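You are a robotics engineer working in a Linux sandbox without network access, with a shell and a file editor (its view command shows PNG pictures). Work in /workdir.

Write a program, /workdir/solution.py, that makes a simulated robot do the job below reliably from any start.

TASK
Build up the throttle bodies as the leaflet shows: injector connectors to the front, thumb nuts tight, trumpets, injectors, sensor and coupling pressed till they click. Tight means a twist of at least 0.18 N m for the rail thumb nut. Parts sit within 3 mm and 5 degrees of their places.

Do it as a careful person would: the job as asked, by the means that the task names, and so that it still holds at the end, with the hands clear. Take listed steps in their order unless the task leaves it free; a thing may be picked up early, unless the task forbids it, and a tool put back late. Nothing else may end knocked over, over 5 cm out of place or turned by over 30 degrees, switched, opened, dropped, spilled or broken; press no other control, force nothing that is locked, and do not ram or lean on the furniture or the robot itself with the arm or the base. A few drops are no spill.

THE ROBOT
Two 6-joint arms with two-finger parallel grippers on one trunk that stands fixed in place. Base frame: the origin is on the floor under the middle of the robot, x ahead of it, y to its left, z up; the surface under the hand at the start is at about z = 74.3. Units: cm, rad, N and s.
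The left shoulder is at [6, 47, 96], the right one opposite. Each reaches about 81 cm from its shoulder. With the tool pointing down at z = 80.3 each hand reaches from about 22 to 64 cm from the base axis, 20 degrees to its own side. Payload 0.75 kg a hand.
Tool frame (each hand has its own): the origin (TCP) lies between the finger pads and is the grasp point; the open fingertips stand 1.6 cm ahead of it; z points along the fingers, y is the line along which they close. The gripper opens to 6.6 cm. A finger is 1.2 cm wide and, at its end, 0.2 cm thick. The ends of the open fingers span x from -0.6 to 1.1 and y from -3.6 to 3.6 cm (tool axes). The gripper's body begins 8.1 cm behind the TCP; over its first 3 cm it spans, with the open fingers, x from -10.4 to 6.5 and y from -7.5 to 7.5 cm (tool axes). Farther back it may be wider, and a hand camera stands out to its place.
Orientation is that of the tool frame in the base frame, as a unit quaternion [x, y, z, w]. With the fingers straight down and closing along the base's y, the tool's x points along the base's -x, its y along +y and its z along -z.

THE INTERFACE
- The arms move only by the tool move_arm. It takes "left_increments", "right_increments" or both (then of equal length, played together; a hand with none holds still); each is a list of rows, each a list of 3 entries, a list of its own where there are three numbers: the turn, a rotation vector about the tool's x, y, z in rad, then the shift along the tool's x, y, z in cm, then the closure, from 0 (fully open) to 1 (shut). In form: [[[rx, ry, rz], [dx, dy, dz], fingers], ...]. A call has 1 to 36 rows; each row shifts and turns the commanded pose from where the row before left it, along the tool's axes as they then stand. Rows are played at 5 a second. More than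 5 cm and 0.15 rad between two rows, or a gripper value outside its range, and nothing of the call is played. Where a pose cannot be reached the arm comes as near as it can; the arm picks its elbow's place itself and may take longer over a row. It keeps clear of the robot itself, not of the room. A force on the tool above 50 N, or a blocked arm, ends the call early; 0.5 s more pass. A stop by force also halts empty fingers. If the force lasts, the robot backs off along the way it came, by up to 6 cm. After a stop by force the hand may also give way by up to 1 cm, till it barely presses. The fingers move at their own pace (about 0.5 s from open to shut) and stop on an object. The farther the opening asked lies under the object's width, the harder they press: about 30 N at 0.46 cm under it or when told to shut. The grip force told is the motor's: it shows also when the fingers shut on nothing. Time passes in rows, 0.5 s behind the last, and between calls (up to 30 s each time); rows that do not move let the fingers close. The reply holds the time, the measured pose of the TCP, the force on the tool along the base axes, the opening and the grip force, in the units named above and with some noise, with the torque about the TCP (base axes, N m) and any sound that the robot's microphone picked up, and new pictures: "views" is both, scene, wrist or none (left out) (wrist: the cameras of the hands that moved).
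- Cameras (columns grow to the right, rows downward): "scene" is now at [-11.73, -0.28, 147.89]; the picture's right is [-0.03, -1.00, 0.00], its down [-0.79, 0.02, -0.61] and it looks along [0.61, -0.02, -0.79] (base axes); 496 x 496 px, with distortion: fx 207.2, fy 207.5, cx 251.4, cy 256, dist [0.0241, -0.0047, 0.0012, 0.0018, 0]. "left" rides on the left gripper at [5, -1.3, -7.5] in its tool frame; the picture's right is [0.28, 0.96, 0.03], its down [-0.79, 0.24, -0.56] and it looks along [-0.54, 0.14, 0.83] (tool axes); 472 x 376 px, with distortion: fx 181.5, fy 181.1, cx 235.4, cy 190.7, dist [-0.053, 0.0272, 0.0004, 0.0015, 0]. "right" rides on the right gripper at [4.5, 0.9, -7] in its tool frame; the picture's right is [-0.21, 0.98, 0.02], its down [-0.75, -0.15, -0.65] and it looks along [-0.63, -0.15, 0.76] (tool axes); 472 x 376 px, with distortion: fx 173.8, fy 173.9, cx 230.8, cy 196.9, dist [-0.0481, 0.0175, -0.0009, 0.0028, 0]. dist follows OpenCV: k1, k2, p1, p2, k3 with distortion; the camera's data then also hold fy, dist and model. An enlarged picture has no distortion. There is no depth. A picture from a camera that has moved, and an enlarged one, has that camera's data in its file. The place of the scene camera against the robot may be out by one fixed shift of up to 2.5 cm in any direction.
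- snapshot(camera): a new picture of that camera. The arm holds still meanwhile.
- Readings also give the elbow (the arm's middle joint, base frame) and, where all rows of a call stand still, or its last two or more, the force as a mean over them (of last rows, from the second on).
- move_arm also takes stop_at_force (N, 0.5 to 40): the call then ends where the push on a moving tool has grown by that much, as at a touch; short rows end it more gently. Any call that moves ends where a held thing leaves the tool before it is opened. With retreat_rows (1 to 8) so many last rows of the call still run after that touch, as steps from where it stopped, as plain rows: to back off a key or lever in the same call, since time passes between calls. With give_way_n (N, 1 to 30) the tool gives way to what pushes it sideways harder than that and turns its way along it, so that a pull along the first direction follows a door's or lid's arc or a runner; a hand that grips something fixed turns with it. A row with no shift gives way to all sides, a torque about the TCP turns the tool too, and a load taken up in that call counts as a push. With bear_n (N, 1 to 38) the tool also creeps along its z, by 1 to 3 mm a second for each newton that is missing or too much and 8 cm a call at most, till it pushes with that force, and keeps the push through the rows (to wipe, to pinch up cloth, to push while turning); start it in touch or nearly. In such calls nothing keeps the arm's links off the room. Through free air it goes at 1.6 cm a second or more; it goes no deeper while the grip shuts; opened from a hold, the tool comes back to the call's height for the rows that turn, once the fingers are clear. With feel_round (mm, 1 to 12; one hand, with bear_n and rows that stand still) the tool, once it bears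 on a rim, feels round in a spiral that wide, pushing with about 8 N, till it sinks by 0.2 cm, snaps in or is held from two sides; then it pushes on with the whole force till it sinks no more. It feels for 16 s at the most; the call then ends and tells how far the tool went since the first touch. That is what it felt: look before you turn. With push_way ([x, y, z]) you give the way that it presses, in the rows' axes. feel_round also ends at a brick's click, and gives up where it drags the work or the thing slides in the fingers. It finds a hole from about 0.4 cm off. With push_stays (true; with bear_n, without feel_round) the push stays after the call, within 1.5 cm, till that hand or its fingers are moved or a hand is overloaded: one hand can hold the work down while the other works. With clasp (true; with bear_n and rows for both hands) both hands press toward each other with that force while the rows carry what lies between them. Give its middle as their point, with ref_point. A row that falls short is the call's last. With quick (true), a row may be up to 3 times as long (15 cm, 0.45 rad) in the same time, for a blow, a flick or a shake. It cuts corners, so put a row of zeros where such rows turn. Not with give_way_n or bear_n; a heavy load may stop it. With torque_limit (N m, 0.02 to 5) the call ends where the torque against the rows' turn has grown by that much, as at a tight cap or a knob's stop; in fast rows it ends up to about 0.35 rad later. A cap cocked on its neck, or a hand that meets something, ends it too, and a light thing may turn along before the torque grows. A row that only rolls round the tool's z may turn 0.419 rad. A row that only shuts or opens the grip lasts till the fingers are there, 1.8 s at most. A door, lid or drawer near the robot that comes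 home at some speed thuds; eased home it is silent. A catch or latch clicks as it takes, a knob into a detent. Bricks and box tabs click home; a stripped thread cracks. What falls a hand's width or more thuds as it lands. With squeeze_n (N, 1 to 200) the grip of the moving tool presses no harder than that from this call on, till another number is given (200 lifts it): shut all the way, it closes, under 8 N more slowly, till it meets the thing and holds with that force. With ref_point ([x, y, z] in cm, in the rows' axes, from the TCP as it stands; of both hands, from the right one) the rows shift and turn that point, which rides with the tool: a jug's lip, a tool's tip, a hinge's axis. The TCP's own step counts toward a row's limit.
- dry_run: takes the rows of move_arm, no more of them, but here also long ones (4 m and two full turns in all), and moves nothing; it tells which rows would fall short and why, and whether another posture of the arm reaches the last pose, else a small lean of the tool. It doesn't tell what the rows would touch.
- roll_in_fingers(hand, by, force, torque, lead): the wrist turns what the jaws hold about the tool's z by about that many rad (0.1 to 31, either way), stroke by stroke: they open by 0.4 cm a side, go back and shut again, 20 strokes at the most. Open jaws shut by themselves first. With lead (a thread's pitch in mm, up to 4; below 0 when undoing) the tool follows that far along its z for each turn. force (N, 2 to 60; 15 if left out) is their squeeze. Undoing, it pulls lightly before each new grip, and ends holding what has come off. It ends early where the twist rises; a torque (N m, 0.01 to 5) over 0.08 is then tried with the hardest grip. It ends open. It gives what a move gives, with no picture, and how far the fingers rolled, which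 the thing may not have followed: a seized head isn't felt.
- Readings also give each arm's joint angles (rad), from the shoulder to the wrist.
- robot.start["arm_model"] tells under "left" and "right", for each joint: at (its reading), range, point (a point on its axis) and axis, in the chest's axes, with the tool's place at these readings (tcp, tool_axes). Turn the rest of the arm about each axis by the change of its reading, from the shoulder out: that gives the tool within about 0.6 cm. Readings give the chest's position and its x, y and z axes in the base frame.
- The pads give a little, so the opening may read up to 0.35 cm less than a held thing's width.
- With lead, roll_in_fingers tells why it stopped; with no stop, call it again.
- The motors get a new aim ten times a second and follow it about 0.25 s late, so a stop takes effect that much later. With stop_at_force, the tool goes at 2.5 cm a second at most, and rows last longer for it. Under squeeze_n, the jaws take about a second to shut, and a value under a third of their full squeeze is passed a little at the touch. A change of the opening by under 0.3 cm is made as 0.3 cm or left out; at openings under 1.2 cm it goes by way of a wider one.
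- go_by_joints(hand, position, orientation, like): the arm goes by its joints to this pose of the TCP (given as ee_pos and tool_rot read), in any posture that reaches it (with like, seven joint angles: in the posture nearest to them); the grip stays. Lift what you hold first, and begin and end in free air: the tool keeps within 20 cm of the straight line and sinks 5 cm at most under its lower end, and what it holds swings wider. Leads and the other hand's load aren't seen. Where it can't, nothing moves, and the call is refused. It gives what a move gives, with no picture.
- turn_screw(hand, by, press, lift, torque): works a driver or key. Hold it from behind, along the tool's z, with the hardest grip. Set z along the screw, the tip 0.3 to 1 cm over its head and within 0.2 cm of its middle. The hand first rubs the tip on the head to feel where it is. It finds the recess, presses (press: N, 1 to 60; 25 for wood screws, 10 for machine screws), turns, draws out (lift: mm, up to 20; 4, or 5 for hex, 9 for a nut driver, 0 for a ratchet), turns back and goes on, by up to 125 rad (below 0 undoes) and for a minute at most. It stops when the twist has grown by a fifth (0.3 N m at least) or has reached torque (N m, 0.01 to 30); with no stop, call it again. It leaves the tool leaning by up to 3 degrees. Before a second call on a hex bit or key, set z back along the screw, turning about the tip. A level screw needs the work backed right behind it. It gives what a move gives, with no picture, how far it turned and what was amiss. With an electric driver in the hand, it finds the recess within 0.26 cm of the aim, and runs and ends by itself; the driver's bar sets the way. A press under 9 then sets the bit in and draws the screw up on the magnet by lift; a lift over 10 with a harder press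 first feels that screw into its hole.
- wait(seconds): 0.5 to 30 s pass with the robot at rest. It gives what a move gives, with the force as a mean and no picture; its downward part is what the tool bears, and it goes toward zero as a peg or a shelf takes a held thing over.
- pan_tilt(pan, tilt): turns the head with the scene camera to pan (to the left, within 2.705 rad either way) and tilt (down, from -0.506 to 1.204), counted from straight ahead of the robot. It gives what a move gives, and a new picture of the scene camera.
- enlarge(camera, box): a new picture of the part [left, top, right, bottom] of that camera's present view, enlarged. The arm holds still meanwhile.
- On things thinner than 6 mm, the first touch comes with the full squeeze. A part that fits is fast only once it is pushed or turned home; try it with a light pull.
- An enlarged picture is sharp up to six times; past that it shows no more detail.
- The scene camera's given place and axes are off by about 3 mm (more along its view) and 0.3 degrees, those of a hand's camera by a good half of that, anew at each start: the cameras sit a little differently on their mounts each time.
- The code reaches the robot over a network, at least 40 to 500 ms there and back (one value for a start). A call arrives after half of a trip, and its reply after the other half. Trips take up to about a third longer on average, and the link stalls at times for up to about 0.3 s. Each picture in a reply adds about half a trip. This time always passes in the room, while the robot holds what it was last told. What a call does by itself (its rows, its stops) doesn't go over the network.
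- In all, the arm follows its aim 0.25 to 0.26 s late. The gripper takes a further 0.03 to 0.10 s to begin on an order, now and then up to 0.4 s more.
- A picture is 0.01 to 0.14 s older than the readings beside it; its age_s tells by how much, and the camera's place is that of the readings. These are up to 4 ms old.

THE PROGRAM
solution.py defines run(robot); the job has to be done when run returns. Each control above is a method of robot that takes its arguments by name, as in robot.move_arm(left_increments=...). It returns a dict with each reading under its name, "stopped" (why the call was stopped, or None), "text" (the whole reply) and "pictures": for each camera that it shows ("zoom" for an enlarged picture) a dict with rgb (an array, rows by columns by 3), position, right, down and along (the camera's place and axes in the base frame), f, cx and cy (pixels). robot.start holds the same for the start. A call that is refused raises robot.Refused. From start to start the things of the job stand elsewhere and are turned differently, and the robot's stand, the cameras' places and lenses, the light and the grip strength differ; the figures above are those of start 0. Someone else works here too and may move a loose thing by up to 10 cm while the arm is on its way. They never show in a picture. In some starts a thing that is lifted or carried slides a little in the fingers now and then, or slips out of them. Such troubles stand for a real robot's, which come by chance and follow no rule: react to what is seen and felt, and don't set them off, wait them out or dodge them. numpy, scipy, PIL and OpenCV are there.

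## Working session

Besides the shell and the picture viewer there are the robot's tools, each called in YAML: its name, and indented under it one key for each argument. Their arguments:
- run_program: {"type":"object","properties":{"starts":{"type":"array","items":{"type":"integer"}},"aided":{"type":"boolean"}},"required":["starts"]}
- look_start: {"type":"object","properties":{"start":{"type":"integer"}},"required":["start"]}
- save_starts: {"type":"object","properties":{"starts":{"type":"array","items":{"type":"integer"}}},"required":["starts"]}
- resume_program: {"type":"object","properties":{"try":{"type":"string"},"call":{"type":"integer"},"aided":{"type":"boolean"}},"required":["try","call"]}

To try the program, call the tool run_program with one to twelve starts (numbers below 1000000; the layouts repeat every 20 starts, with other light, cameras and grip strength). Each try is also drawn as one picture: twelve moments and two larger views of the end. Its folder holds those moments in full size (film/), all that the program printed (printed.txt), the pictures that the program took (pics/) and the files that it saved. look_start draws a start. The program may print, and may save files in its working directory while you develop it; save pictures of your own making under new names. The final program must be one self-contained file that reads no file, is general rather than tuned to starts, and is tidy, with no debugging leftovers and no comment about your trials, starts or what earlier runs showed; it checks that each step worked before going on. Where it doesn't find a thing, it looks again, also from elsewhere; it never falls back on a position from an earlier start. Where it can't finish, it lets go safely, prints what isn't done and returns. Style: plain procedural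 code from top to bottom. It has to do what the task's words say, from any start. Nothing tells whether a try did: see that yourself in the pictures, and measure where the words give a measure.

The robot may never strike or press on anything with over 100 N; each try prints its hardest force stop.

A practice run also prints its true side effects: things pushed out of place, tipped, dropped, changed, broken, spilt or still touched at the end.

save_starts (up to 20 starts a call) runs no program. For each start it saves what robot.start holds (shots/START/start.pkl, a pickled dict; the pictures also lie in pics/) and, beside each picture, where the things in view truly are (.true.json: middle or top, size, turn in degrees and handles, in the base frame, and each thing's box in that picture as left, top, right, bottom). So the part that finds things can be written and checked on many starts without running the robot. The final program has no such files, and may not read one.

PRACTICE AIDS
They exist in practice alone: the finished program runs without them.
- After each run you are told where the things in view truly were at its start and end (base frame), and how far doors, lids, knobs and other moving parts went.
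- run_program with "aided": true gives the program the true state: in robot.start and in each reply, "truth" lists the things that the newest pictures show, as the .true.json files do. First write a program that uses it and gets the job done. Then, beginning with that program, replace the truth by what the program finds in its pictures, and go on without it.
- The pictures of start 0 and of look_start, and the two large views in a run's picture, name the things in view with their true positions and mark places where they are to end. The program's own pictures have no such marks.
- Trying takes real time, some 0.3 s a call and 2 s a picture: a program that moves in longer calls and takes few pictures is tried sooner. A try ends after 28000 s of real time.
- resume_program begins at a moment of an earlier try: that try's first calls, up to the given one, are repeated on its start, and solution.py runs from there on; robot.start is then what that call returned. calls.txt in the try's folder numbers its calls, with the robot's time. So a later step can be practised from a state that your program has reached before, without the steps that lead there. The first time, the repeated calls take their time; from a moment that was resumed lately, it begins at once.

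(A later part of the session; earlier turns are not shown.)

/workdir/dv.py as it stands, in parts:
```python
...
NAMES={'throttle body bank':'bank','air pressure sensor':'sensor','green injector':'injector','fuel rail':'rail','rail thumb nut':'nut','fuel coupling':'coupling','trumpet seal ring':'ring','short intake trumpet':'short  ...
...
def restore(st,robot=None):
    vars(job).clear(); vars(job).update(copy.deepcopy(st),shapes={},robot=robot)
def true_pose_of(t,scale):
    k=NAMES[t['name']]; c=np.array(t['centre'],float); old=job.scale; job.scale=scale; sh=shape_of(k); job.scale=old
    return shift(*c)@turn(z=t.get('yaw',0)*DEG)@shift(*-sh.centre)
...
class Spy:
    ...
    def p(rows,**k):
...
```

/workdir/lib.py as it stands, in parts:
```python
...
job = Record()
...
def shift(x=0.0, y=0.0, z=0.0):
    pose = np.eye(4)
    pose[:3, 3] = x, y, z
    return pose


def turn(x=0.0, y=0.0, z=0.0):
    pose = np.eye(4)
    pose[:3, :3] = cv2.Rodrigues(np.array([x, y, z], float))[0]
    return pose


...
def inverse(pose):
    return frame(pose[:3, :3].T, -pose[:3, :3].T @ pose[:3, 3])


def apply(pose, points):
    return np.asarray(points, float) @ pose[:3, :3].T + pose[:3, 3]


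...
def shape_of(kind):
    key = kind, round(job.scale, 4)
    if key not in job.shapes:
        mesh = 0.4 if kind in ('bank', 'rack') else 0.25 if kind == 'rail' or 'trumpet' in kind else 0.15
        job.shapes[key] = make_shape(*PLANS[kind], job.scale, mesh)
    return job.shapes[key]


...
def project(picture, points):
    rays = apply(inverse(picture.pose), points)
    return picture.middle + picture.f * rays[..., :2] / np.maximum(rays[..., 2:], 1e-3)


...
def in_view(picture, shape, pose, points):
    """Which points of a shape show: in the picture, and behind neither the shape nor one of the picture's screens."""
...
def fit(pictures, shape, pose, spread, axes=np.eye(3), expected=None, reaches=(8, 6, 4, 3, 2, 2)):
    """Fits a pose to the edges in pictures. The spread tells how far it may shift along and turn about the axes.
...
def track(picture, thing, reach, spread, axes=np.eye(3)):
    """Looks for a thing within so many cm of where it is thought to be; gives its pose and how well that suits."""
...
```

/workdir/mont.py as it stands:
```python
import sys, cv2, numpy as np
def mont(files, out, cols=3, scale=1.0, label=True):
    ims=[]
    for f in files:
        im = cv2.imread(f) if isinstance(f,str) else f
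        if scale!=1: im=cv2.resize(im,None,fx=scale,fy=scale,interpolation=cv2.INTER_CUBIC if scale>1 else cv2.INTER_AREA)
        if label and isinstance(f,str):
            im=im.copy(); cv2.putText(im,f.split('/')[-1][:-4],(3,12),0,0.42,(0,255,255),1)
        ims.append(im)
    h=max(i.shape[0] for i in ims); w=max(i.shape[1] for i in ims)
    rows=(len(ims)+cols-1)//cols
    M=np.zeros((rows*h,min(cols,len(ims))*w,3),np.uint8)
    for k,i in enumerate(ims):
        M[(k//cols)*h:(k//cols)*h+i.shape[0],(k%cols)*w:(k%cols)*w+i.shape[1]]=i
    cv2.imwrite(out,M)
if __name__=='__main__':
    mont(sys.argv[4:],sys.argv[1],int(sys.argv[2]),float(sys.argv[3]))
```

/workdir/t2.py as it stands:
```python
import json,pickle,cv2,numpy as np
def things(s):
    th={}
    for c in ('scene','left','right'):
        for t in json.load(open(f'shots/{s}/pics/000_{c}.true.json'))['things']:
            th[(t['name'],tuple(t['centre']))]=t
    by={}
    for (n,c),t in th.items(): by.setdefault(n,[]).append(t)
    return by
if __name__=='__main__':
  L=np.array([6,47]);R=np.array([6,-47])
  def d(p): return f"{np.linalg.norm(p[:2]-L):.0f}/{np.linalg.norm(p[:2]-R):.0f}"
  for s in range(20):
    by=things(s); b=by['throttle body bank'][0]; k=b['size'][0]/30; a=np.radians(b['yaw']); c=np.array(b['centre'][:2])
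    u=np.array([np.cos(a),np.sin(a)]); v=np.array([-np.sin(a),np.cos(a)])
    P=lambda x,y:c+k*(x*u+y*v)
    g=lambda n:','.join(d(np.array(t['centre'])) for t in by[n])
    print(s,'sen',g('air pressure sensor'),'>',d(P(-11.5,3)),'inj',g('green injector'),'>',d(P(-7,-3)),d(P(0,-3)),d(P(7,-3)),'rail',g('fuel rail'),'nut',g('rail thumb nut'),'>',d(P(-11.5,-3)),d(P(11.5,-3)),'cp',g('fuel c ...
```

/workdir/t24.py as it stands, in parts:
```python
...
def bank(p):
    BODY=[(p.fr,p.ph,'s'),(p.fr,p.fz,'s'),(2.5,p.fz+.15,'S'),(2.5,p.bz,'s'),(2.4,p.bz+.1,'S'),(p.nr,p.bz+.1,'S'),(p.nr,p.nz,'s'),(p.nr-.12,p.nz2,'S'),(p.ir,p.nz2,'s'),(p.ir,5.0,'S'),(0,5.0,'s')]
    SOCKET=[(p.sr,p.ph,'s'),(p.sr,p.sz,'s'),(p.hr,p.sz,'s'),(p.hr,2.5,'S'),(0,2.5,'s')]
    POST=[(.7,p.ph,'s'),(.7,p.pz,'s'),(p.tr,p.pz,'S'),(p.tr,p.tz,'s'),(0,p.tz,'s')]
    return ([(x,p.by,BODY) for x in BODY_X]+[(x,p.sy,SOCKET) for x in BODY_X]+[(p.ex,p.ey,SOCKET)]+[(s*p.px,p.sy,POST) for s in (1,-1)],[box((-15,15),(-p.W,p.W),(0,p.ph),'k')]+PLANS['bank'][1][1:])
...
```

run_program:
  starts: [102,104,113,115,116,119,101,107]
  aided: true

```text
start 102: the program ran to its end; ended at 15 s after 20 calls; force stops 0; side effects: none; picture: runs/029_start102/film.png
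truly, at the start (base frame, cm): trumpet seal ring middle [50.6, -39.7, 75.2]; trumpet seal ring middle [37.6, -14.5, 75.2]; trumpet seal ring middle [31.5, -35.1, 75.2]; fuel rail middle [54.5, 43.5, 76.4], turned -10.0 degrees; short intake trumpet middle [60.5, -14.4, 76.8], turned -10.0 degrees; green injector middle [58.9, 30.5, 78.1], turned -95.0 degrees; long intake trumpet middle [44.5, -47.0, 77.9], turned 97.0 degrees; green injector middle [58.4, 25.8, 78.1], turned -95.0 degrees; short intake trumpet middle [49.5, -25.2, 76.8], turned 92.0 degrees; green injector middle [58.0, 21.2, 78.1], turned -95.0 degrees; air pressure sensor middle [59.8, 35.1, 77.5], turned -95.0 degrees; fuel coupling middle [32.7, 16.3, 75.8], turned -39.0 degrees; rail thumb nut middle [32.6, 20.9, 75.6], turned 93.0 degrees; rail thumb nut middle [35.2, 38.0, 75.6], turned -89.0 degrees; throttle body bank middle [48.7, -0.3, 79.9], turned -89.0 degrees
truly, at the end (base frame, cm): trumpet seal ring middle [50.6, -39.7, 75.2]; trumpet seal ring middle [37.6, -14.5, 75.2]; fuel rail middle [54.5, 43.5, 76.4], turned -10.0 degrees; short intake trumpet middle [60.5, -14.4, 76.8], turned -10.0 degrees; green injector middle [58.9, 30.5, 78.1], turned -95.0 degrees; long intake trumpet middle [44.5, -47.0, 77.9], turned 97.0 degrees; green injector middle [58.4, 25.8, 78.1], turned -95.0 degrees; short intake trumpet middle [49.5, -25.2, 76.8], turned 92.0 degrees; green injector middle [58.0, 21.2, 78.1], turned -95.0 degrees; air pressure sensor middle [59.8, 35.1, 77.5], turned -95.0 degrees; fuel coupling middle [32.7, 16.3, 75.8], turned -39.0 degrees; rail thumb nut middle [32.6, 20.9, 75.6], turned 93.0 degrees; rail thumb nut middle [35.2, 38.0, 75.6], turned -89.0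 degrees

start 104: the program ran to its end; ended at 24 s after 20 calls; force stops 0; side effects: none; picture: runs/029_start104/film.png
truly, at the start (base frame, cm): trumpet seal ring middle [34.6, -5.9, 74.5]; trumpet seal ring middle [63.0, -24.9, 74.5]; trumpet seal ring middle [52.6, -43.3, 74.5]; fuel rail middle [68.9, 21.7, 75.7], turned 76.0 degrees; short intake trumpet middle [52.2, -28.6, 76.1], turned 15.0 degrees; green injector middle [57.0, 27.7, 77.3], turned -89.0 degrees; long intake trumpet middle [67.1, -32.7, 77.1], turned 94.0 degrees; green injector middle [57.1, 23.1, 77.3], turned -89.0 degrees; short intake trumpet middle [54.4, -35.1, 76.1], turned 75.0 degrees; green injector middle [57.2, 18.5, 77.3], turned -89.0 degrees; air pressure sensor middle [57.4, 32.3, 76.8], turned -89.0 degrees; fuel coupling middle [35.7, 6.0, 75.8], turned 136.0 degrees; rail thumb nut middle [35.0, 22.7, 74.9], turned 83.0 degrees; rail thumb nut middle [35.3, 28.4, 74.9], turned 99.0 degrees; throttle body bank middle [51.2, -6.0, 79.1], turned -44.0 degrees
truly, at the end (base frame, cm): trumpet seal ring middle [34.6, -5.9, 74.5]; trumpet seal ring middle [63.0, -24.9, 74.5]; trumpet seal ring middle [52.6, -43.3, 74.5]; fuel rail middle [68.9, 21.7, 75.7], turned 76.0 degrees; short intake trumpet middle [52.2, -28.6, 76.1], turned 15.0 degrees; green injector middle [57.0, 27.7, 77.3], turned -89.0 degrees; long intake trumpet middle [67.1, -32.7, 77.1], turned 94.0 degrees; green injector middle [57.1, 23.1, 77.3], turned -89.0 degrees; short intake trumpet middle [54.4, -35.1, 76.1], turned 75.0 degrees; green injector middle [57.2, 18.5, 77.3], turned -89.0 degrees; air pressure sensor middle [57.4, 32.3, 76.8], turned -89.0 degrees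; fuel coupling middle [35.7, 6.0, 75.8], turned 136.0 degrees; rail thumb nut middle [35.0, 22.7, 74.9], turned 83.0 degrees; rail thumb nut middle [35.3, 28.4, 74.9], turned 99.0 degrees

start 113: the program ran to its end; ended at 16 s after 20 calls; force stops 0; side effects: none; picture: runs/029_start113/film.png
truly, at the start (base frame, cm): trumpet seal ring middle [28.7, -21.1, 73.8]; trumpet seal ring middle [34.3, -13.5, 73.8]; trumpet seal ring middle [40.2, -62.4, 73.8]; fuel rail middle [65.2, -9.4, 74.9], turned 45.0 degrees; short intake trumpet middle [61.0, -55.6, 75.3], turned 97.0 degrees; green injector middle [59.1, 17.8, 76.5], turned -97.0 degrees; long intake trumpet middle [53.9, -38.8, 76.3], turned 78.0 degrees; green injector middle [58.5, 13.4, 76.5], turned -97.0 degrees; short intake trumpet middle [55.2, -50.0, 75.3], turned 87.0 degrees; green injector middle [58.0, 9.0, 76.5], turned -97.0 degrees; air pressure sensor middle [60.1, 22.1, 76.0], turned -97.0 degrees; fuel coupling middle [32.5, 1.2, 75.0], turned 72.0 degrees; rail thumb nut middle [41.7, 14.3, 74.2], turned 160.0 degrees; rail thumb nut middle [50.8, 26.4, 74.2], turned 88.0 degrees; throttle body bank middle [48.8, -12.4, 78.3], turned -100.0 degrees
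truly, at the end (base frame, cm): trumpet seal ring middle [28.7, -21.1, 73.8]; trumpet seal ring middle [34.3, -13.5, 73.8]; trumpet seal ring middle [40.2, -62.4, 73.8]; fuel rail middle [65.2, -9.4, 74.9], turned 45.0 degrees; short intake trumpet middle [61.0, -55.6, 75.3], turned 97.0 degrees; green injector middle [59.1, 17.8, 76.5], turned -97.0 degrees; long intake trumpet middle [53.9, -38.8, 76.3], turned 78.0 degrees; green injector middle [58.5, 13.4, 76.5], turned -97.0 degrees; short intake trumpet middle [55.2, -50.0, 75.3], turned 87.0 degrees; green injector middle [58.0, 9.0, 76.5], turned -97.0 degrees; air pressure sensor middle [60.1, 22.1, 76.0], turned -97.0 degrees; fuel coupling middle [32.5, 1.2, 75.0], turned 72.0 degrees; rail thumb nut middle [41.7, 14.3, 74.2], turned 160.0 degrees; rail thumb nut middle [50.8, 26.4, 74.2], turned 88.0 degrees

start 115: the program ran to its end; ended at 16 s after 20 calls; force stops 0; side effects: none; picture: runs/029_start115/film.png
truly, at the start (base frame, cm): trumpet seal ring middle [30.8, -3.3, 74.6]; trumpet seal ring middle [54.2, -26.4, 74.6]; trumpet seal ring middle [52.7, -47.2, 74.6]; fuel rail middle [59.9, 11.9, 75.8], turned -80.0 degrees; short intake trumpet middle [65.6, -38.4, 76.1], turned 103.0 degrees; green injector middle [52.8, 37.8, 77.4], turned -84.0 degrees; long intake trumpet middle [64.6, -26.0, 77.2], turned 95.0 degrees; green injector middle [53.3, 33.4, 77.4], turned -84.0 degrees; short intake trumpet middle [50.7, -18.2, 76.1], turned 111.0 degrees; green injector middle [53.8, 28.9, 77.4], turned -84.0 degrees; air pressure sensor middle [52.9, 42.3, 76.8], turned -84.0 degrees; fuel coupling middle [33.0, 26.6, 75.9], turned 76.0 degrees; rail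 thumb nut middle [44.5, 28.3, 75.0], turned -133.0 degrees; rail thumb nut middle [33.0, 40.4, 75.0], turned 114.0 degrees; throttle body bank middle [49.3, 5.2, 79.1], turned -64.0 degrees
truly, at the end (base frame, cm): trumpet seal ring middle [30.8, -3.3, 74.6]; trumpet seal ring middle [54.2, -26.4, 74.6]; trumpet seal ring middle [52.7, -47.2, 74.6]; fuel rail middle [59.9, 11.9, 75.8], turned -80.0 degrees; short intake trumpet middle [65.6, -38.4, 76.1], turned 103.0 degrees; green injector middle [52.8, 37.8, 77.4], turned -84.0 degrees; long intake trumpet middle [64.6, -26.0, 77.2], turned 95.0 degrees; green injector middle [53.3, 33.4, 77.4], turned -84.0 degrees; short intake trumpet middle [50.7, -18.2, 76.1], turned 111.0 degrees; green injector middle [53.8, 28.9, 77.4], turned -84.0 degrees; air pressure sensor middle [52.9, 42.3, 76.8], turned -84.0 degrees; fuel coupling middle [33.0, 26.6, 75.9], turned 76.0 degrees; rail thumb nut middle [44.5, 28.3, 75.0], turned -133.0 degrees; rail thumb nut middle [33.0, 40.4, 75.0], turned 114.0 degrees

start 116: the program ran to its end; ended at 16 s after 20 calls; force stops 0; side effects: none; picture: runs/029_start116/film.png
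truly, at the start (base frame, cm): trumpet seal ring middle [37.6, -25.0, 74.7]; trumpet seal ring middle [70.0, -24.6, 74.7]; trumpet seal ring middle [45.0, -19.9, 74.7]; fuel rail middle [41.1, 10.5, 75.9], turned -62.0 degrees; short intake trumpet middle [67.4, -14.7, 76.3], turned -75.0 degrees; green injector middle [64.4, 38.0, 77.6], turned -91.0 degrees; long intake trumpet middle [58.4, -32.4, 77.4], turned 117.0 degrees; green injector middle [64.3, 33.4, 77.6], turned -91.0 degrees; short intake trumpet middle [57.3, -22.1, 76.3], turned 120.0 degrees; green injector middle [64.3, 28.8, 77.6], turned -91.0 degrees; air pressure sensor middle [65.0, 42.6, 77.0], turned -91.0 degrees; fuel coupling middle [59.8, 28.9, 76.0], turned 120.0 degrees; rail thumb nut middle [56.6, 24.3, 75.1], turned 95.0 degrees; rail thumb nut middle [48.3, 33.0, 75.1], turned -132.0 degrees; throttle body bank middle [57.7, 5.4, 79.4], turned -60.0 degrees
truly, at the end (base frame, cm): trumpet seal ring middle [37.6, -25.0, 74.7]; trumpet seal ring middle [70.0, -24.6, 74.7]; trumpet seal ring middle [45.0, -19.9, 74.7]; fuel rail middle [41.1, 10.5, 75.9], turned -62.0 degrees; short intake trumpet middle [67.4, -14.7, 76.3], turned -75.0 degrees; long intake trumpet middle [58.4, -32.4, 77.4], turned 117.0 degrees; green injector middle [64.3, 33.4, 77.6], turned -91.0 degrees; short intake trumpet middle [57.3, -22.1, 76.3], turned 120.0 degrees; green injector middle [64.3, 28.8, 77.6], turned -91.0 degrees; fuel coupling middle [59.8, 28.9, 76.0], turned 120.0 degrees; rail thumb nut middle [56.6, 24.3, 75.1], turned 95.0 degrees; rail thumb nut middle [48.3, 33.0, 75.1], turned -132.0 degrees

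start 119: the program ran to its end; ended at 18 s after 20 calls; force stops 0; side effects: none; picture: runs/029_start119/film.png
truly, at the start (base frame, cm): trumpet seal ring middle [38.2, 3.2, 74.2]; trumpet seal ring middle [25.1, -23.7, 74.2]; trumpet seal ring middle [52.4, -43.6, 74.2]; fuel rail middle [44.5, 45.9, 75.4], turned 8.0 degrees; green injector middle [55.6, 31.0, 77.1], turned -88.0 degrees; long intake trumpet middle [52.2, -26.9, 76.9], turned 14.0 degrees; green injector middle [55.7, 26.3, 77.1], turned -88.0 degrees; short intake trumpet middle [49.9, -36.3, 75.8], turned 93.0 degrees; green injector middle [55.9, 21.5, 77.1], turned -88.0 degrees; air pressure sensor middle [55.1, 38.5, 76.5], turned -86.0 degrees; fuel coupling middle [35.9, 19.2, 74.7], turned 78.0 degrees; rail thumb nut middle [42.7, 22.7, 74.6], turned 105.0 degrees; rail thumb nut middle [49.7, 23.7, 74.6], turned 136.0 degrees; throttle body bank middle [48.8, -1.2, 79.0], turned -107.0 degrees
truly, at the end (base frame, cm): trumpet seal ring middle [38.2, 3.2, 74.2]; trumpet seal ring middle [52.4, -43.6, 74.2]; fuel rail middle [44.5, 45.9, 75.4], turned 8.0 degrees; green injector middle [55.6, 31.0, 77.1], turned -88.0 degrees; long intake trumpet middle [52.2, -26.9, 76.9], turned 14.0 degrees; green injector middle [55.7, 26.3, 77.1], turned -88.0 degrees; short intake trumpet middle [49.9, -36.3, 75.8], turned 93.0 degrees; green injector middle [55.9, 21.5, 77.1], turned -88.0 degrees; air pressure sensor middle [55.1, 38.5, 76.5], turned -86.0 degrees; fuel coupling middle [35.9, 19.2, 74.7], turned 78.0 degrees; rail thumb nut middle [42.7, 22.7, 74.6], turned 105.0 degrees; rail thumb nut middle [49.7, 23.7, 74.6], turned 136.0 degrees

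start 101: the program ran to its end; ended at 26 s after 20 calls; force stops 0; side effects: none; picture: runs/029_start101/film.png
truly, at the start (base frame, cm): trumpet seal ring middle [72.9, -27.1, 73.7]; trumpet seal ring middle [30.0, 1.5, 73.7]; trumpet seal ring middle [37.7, -31.8, 73.7]; fuel rail middle [56.4, 37.5, 74.9], turned -105.0 degrees; short intake trumpet middle [54.0, -12.8, 75.3], turned 34.0 degrees; green injector middle [63.8, 38.9, 76.5], turned -95.0 degrees; long intake trumpet middle [51.2, -42.9, 76.3], turned 177.0 degrees; green injector middle [63.3, 34.3, 76.5], turned -95.0 degrees; short intake trumpet middle [54.4, -24.6, 75.3], turned 98.0 degrees; green injector middle [62.9, 29.7, 76.5], turned -95.0 degrees; air pressure sensor middle [64.7, 43.5, 75.9], turned -95.0 degrees; fuel coupling middle [40.5, 19.6, 75.0], turned 81.0 degrees; rail thumb nut middle [46.9, 26.4, 74.1], turned 93.0 degrees; rail thumb nut middle [49.0, 39.8, 74.1], turned 84.0 degrees; throttle body bank middle [54.5, 8.1, 78.3], turned -90.0 degrees; throttle body leaflet middle [74.4, -0.6, 86.9], turned -94.0 degrees
truly, at the end (base frame, cm): trumpet seal ring middle [72.9, -27.1, 73.7]; trumpet seal ring middle [30.0, 1.5, 73.7]; trumpet seal ring middle [37.7, -31.8, 73.7]; fuel rail middle [56.4, 37.5, 74.9], turned -105.0 degrees; short intake trumpet middle [54.0, -12.8, 75.3], turned 34.0 degrees; green injector middle [63.8, 38.9, 76.5], turned -95.0 degrees; long intake trumpet middle [51.2, -42.9, 76.3], turned 177.0 degrees; green injector middle [63.3, 34.3, 76.5], turned -95.0 degrees; short intake trumpet middle [54.4, -24.6, 75.3], turned 98.0 degrees; green injector middle [62.9, 29.7, 76.5], turned -95.0 degrees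; fuel coupling middle [40.5, 19.6, 75.0], turned 81.0 degrees; rail thumb nut middle [46.9, 26.4, 74.1], turned 93.0 degrees; rail thumb nut middle [49.0, 39.8, 74.1], turned 84.0 degrees

start 107: the program ran to its end; ended at 17 s after 20 calls; force stops 0; side effects: none; picture: runs/029_start107/film.png
truly, at the start (base frame, cm): trumpet seal ring middle [35.6, -10.6, 74.4]; trumpet seal ring middle [63.6, -43.7, 74.4]; trumpet seal ring middle [27.8, -26.7, 74.4]; fuel rail middle [33.6, 14.2, 75.6], turned 86.0 degrees; short intake trumpet middle [41.0, -62.5, 76.0], turned -38.0 degrees; green injector middle [57.3, 18.4, 77.2], turned -91.0 degrees; long intake trumpet middle [50.8, -45.6, 77.0], turned 66.0 degrees; green injector middle [57.3, 13.8, 77.2], turned -91.0 degrees; short intake trumpet middle [58.9, -33.7, 76.0], turned 135.0 degrees; green injector middle [57.2, 9.2, 77.2], turned -91.0 degrees; air pressure sensor middle [57.9, 22.9, 76.7], turned -91.0 degrees; fuel coupling middle [50.9, 8.4, 75.7], turned 117.0 degrees; rail thumb nut middle [41.5, 11.6, 74.8], turned -161.0 degrees; rail thumb nut middle [47.5, 18.5, 74.8], turned 113.0 degrees; throttle body bank middle [50.0, -12.7, 79.0], turned -139.0 degrees
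truly, at the end (base frame, cm): trumpet seal ring middle [35.6, -10.6, 74.4]; fuel rail middle [33.6, 14.2, 75.6], turned 86.0 degrees; short intake trumpet middle [41.0, -62.5, 76.0], turned -38.0 degrees; green injector middle [57.3, 18.4, 77.2], turned -91.0 degrees; long intake trumpet middle [50.8, -45.6, 77.0], turned 66.0 degrees; green injector middle [57.3, 13.8, 77.2], turned -91.0 degrees; short intake trumpet middle [58.9, -33.7, 76.0], turned 135.0 degrees; green injector middle [57.2, 9.2, 77.2], turned -91.0 degrees; air pressure sensor middle [57.9, 22.9, 76.7], turned -91.0 degrees; fuel coupling middle [50.9, 8.4, 75.7], turned 117.0 degrees; rail thumb nut middle [41.5, 11.6, 74.8], turned -161.0 degrees; rail thumb nut middle [47.5, 18.5, 74.8], turned 113.0 degrees
```

```bash
cd /workdir && cat > t31.py <<'E'
from dv import *
ims=[]
for s in (119,113,115):
    o=pickle.load(open(f'runs/029_start{s}/out.pkl','rb'))
    ims+=[p.rgb[60:440,:,::-1] for p in o['tiles']]
mont(ims,'tmp/a.png',3)
ims=[]
for s in (102,104,113,115,116,119,101,107):
    o=pickle.load(open(f'runs/029_start{s}/out.pkl','rb')); ims.append(o['leaf'].rgb[100:400,:,::-1])
mont(ims,'tmp/b.png',3)
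E
rm -f tmp/a.png; python3 t31.py 2>&1 | cut -c1-200 | tail
```

```text
(no output)
```

View /workdir/tmp/a.png

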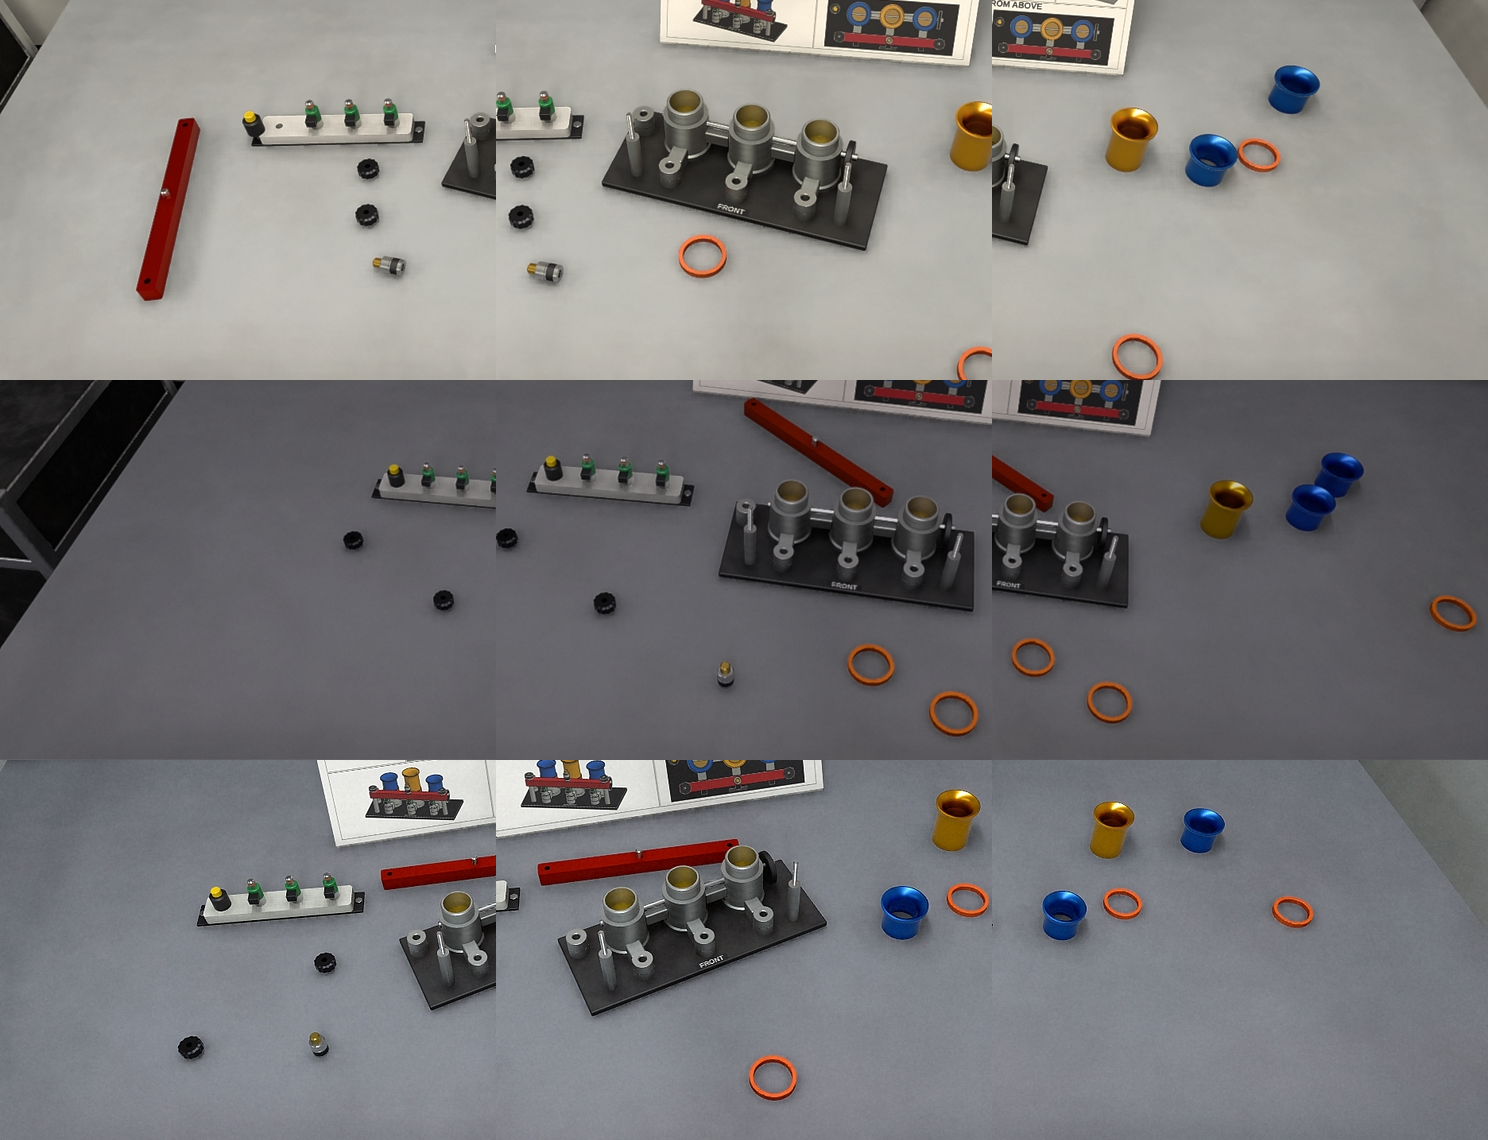

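View /workdir/tmp/b.png

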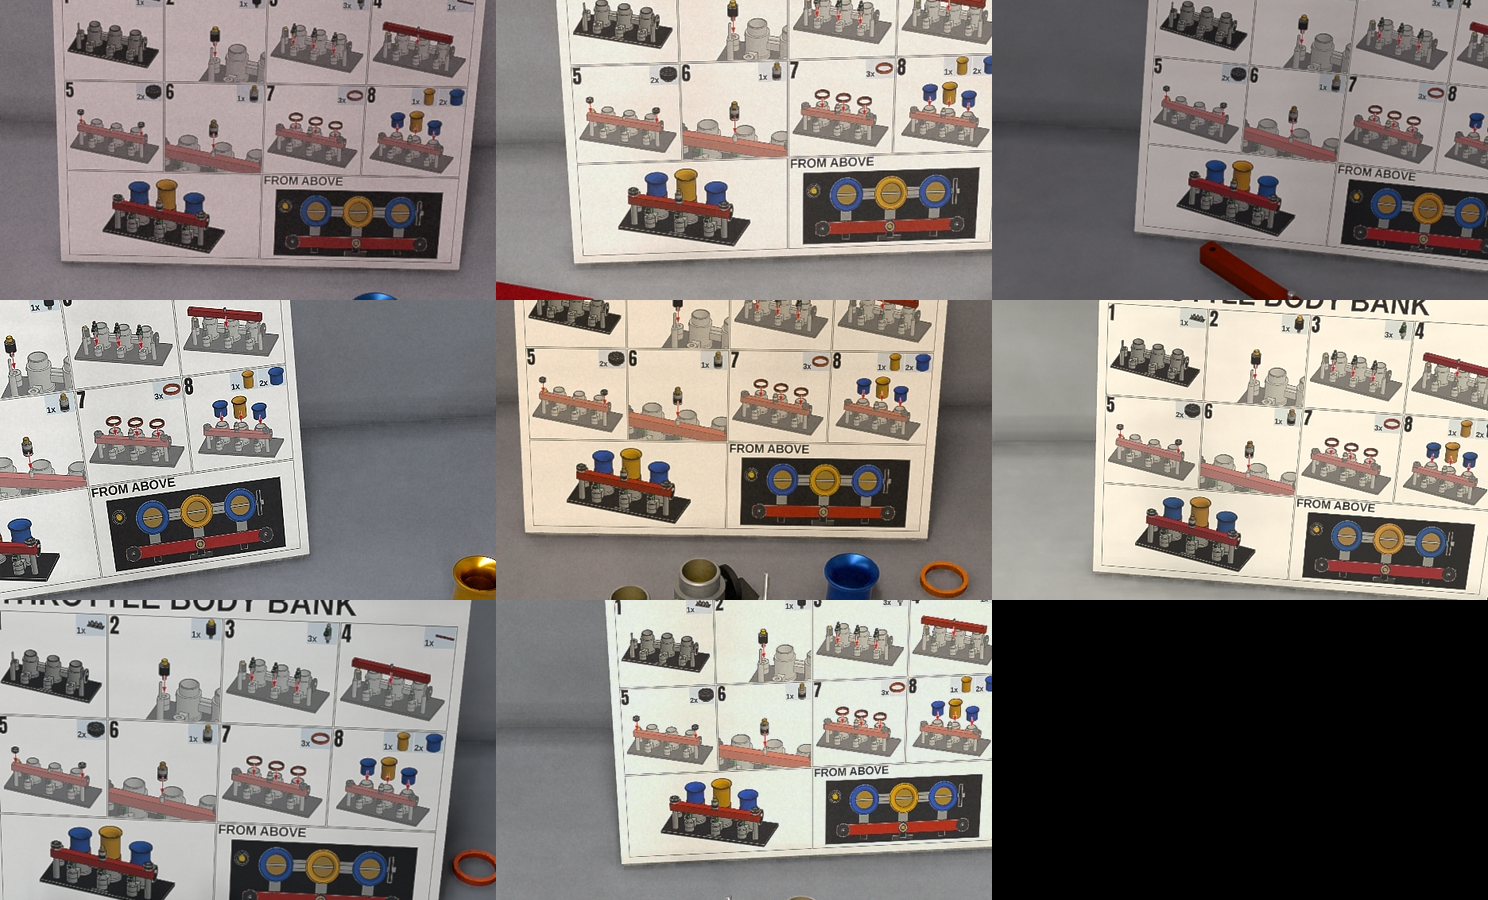

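```bash
cd /workdir && cat > sv.py <<'E'
from dv import *
import t2,glob
STARTS=(102,104,113,115,116,119,101,107)
def load(s):
    """survey pictures with the world frame from a bank fit at the true size"""
    o=pickle.load(open(glob.glob(f'runs/0*_start{s}/out.pkl')[0],'rb')); restore(o['state'])
    b=dict(t2.things(s%20)['throttle body bank'][0]); job.scale=b['size'][0]/30
    foot=min(t['foot_top_z'][0] for t in o['truth'] if 'foot_top_z' in t)
    B=true_pose_of(b,job.scale); B[2,3]=foot
    job.bank=Record(kind='bank',pose=B,seat=np.eye(4)); pic=o['tiles'][1]
    P,q=track(pic,job.bank,4,[3,3,3,.005,.005,.02]); P,q,_=fit([pic],shape_of('bank'),P,[3,3,3,.005,.005,.02])
    job.bank.pose=P; job.table=P[2,3]; G=P@inverse(B); job.things=[job.bank]; T=[]
    for t in o['truth']:
        k=NAMES.get(t['name'])
        if k and k!='bank':
            Q=true_pose_of(t,job.scale)
            if t.get('tilt',0)>60: Q=Q@shift(z=1.7*job.scale)@turn(y=np.pi/2)@shift(z=-1.7*job.scale)
            T.append(Record(kind=k,pose=G@Q,seat=None))
    return o,T,q
E
cat > t32.py <<'E'
from sv import *
st={}
for s in STARTS:
    o,T,q=load(s); print(s,round(q,2),len(T),round(job.scale,3),job.table.round(1),[np.median(p.rgb.reshape(-1,3),0) for p in o['tiles']])
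    for pic in o['tiles']:
        g=np.median(pic.rgb.reshape(-1,3),0); im=cv2.GaussianBlur(pic.rgb.astype(np.float32),(0,0),.8)/g.astype(np.float32)
        hsv=cv2.cvtColor(im,cv2.COLOR_RGB2HSV)
        for t in T+[job.bank]:
            sh=shape_of(t.kind); u=project(pic,apply(t.pose,sh.centre))
            if (u<30).any() or (u>466).any(): continue
            P,q=track(pic,t,.8,[.3,.3,.1,.002,.002,.05])
            v=in_view(pic,sh,P,sh.skin); px=project(pic,apply(P,sh.skin[v])).round().astype(int)
            for c in set(sh.colours[v]):
                x=hsv[px[:,1],px[:,0]][sh.colours[v]==c].copy(); x[:,0]=(x[:,0]+60)%360-60
                st.setdefault((t.kind,c),[]).append(np.r_[np.median(x,0),q])
for k,v in sorted(st.items()):
    v=np.array(v); print(k[0],k[1],'H',np.percentile(v[:,0],[0,50,100]).round(),'S',np.percentile(v[:,1],[0,50,100]),'V',np.percentile(v[:,2],[0,50,100]),'q',np.percentile(v[:,3],[0,50,100]))
E
python3 t32.py 2>&1 | cut -c1-200 | tail -40
```

```text
102 0.55 14 0.973 75.9 [array([127., 118., 124.]), array([126., 117., 123.]), array([115., 108., 113.])]
104 0.64 14 0.953 75.0 [array([157., 152., 151.]), array([158., 153., 151.]), array([147., 143., 141.])]
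113 0.56 14 0.927 74.6 [array([91., 90., 94.]), array([92., 90., 94.]), array([84., 82., 86.])]
115 0.62 14 0.933 75.1 [array([122., 125., 132.]), array([125., 127., 133.]), array([116., 118., 125.])]
116 0.55 14 0.96 75.1 [array([130., 121., 116.]), array([128., 118., 114.]), array([117., 109., 105.])]
119 0.6 14 0.993 75.1 [array([170., 168., 161.]), array([173., 171., 164.]), array([161., 158., 151.])]
101 0.58 14 0.963 74.5 [array([147., 152., 160.]), array([143., 148., 156.]), array([131., 135., 143.])]
107 0.62 14 0.95 74.4 [array([133., 134., 136.]), array([138., 138., 139.]), array([129., 129., 130.])]
bank S H [ 23.  38. 237.] S [0.02 0.06 0.19] V [0.17 0.3  0.51] q [0.67 0.69 0.76]
bank k H [12. 29. 57.] S [0.02 0.06 0.16] V [0.3  0.37 0.41] q [0.67 0.69 0.76]
bank s H [45. 54. 74.] S [0.03 0.05 0.1 ] V [0.48 0.64 0.73] q [0.67 0.69 0.76]
coupling k H [ 11. 201. 234.] S [0.02 0.04 0.12] V [0.36 0.46 0.78] q [0.38 0.6  0.72]
coupling s H [ 50. 200. 218.] S [0.01 0.02 0.03] V [0.69 0.85 0.92] q [0.38 0.6  0.72]
coupling y H [-9. 41. 44.] S [0.03 0.46 0.55] V [0.37 0.84 1.08] q [0.38 0.6  0.72]
injector g H [122. 128. 139.] S [0.25 0.35 0.44] V [0.67 0.82 0.95] q [0.43 0.58 0.67]
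injector k H [ 33.  76. 139.] S [0.05 0.07 0.17] V [0.27 0.37 0.48] q [0.43 0.58 0.67]
injector o H [20. 35. 67.] S [0.22 0.29 0.37] V [0.68 0.79 1.03] q [0.43 0.58 0.67]
injector s H [33. 50. 66.] S [0.04 0.07 0.11] V [0.73 0.94 1.04] q [0.43 0.58 0.67]
long trumpet y H [32. 38. 41.] S [0.83 0.88 0.95] V [0.83 0.96 1.04] q [0.58 0.67 0.8 ]
nut k H [-14. 229. 256.] S [0.03 0.05 0.07] V [0.19 0.27 0.36] q [0.82 0.88 0.91]
rail r H [-3.  3.  9.] S [0.87 0.93 0.98] V [0.65 0.76 0.9 ] q [0.61 0.79 0.91]
rail s H [-4.  5. 12.] S [0.36 0.6  0.81] V [0.63 0.84 0.92] q [0.61 0.79 0.91]
ring o H [ 8. 17. 28.] S [0.3  0.74 0.84] V [0.85 1.23 1.42] q [0.69 0.9  1.  ]
sensor k H [30. 45. 49.] S [0.05 0.07 0.14] V [0.34 0.47 0.53] q [0.52 0.59 0.69]
sensor s H [29. 51. 75.] S [0.04 0.06 0.1 ] V [0.36 1.33 1.44] q [0.52 0.59 0.69]
sensor y H [44. 49. 54.] S [0.7  0.79 0.84] V [1.08 1.34 1.49] q [0.52 0.59 0.69]
short trumpet b H [216. 220. 226.] S [0.79 0.87 0.92] V [0.58 0.76 0.85] q [0.64 0.77 0.82]
```

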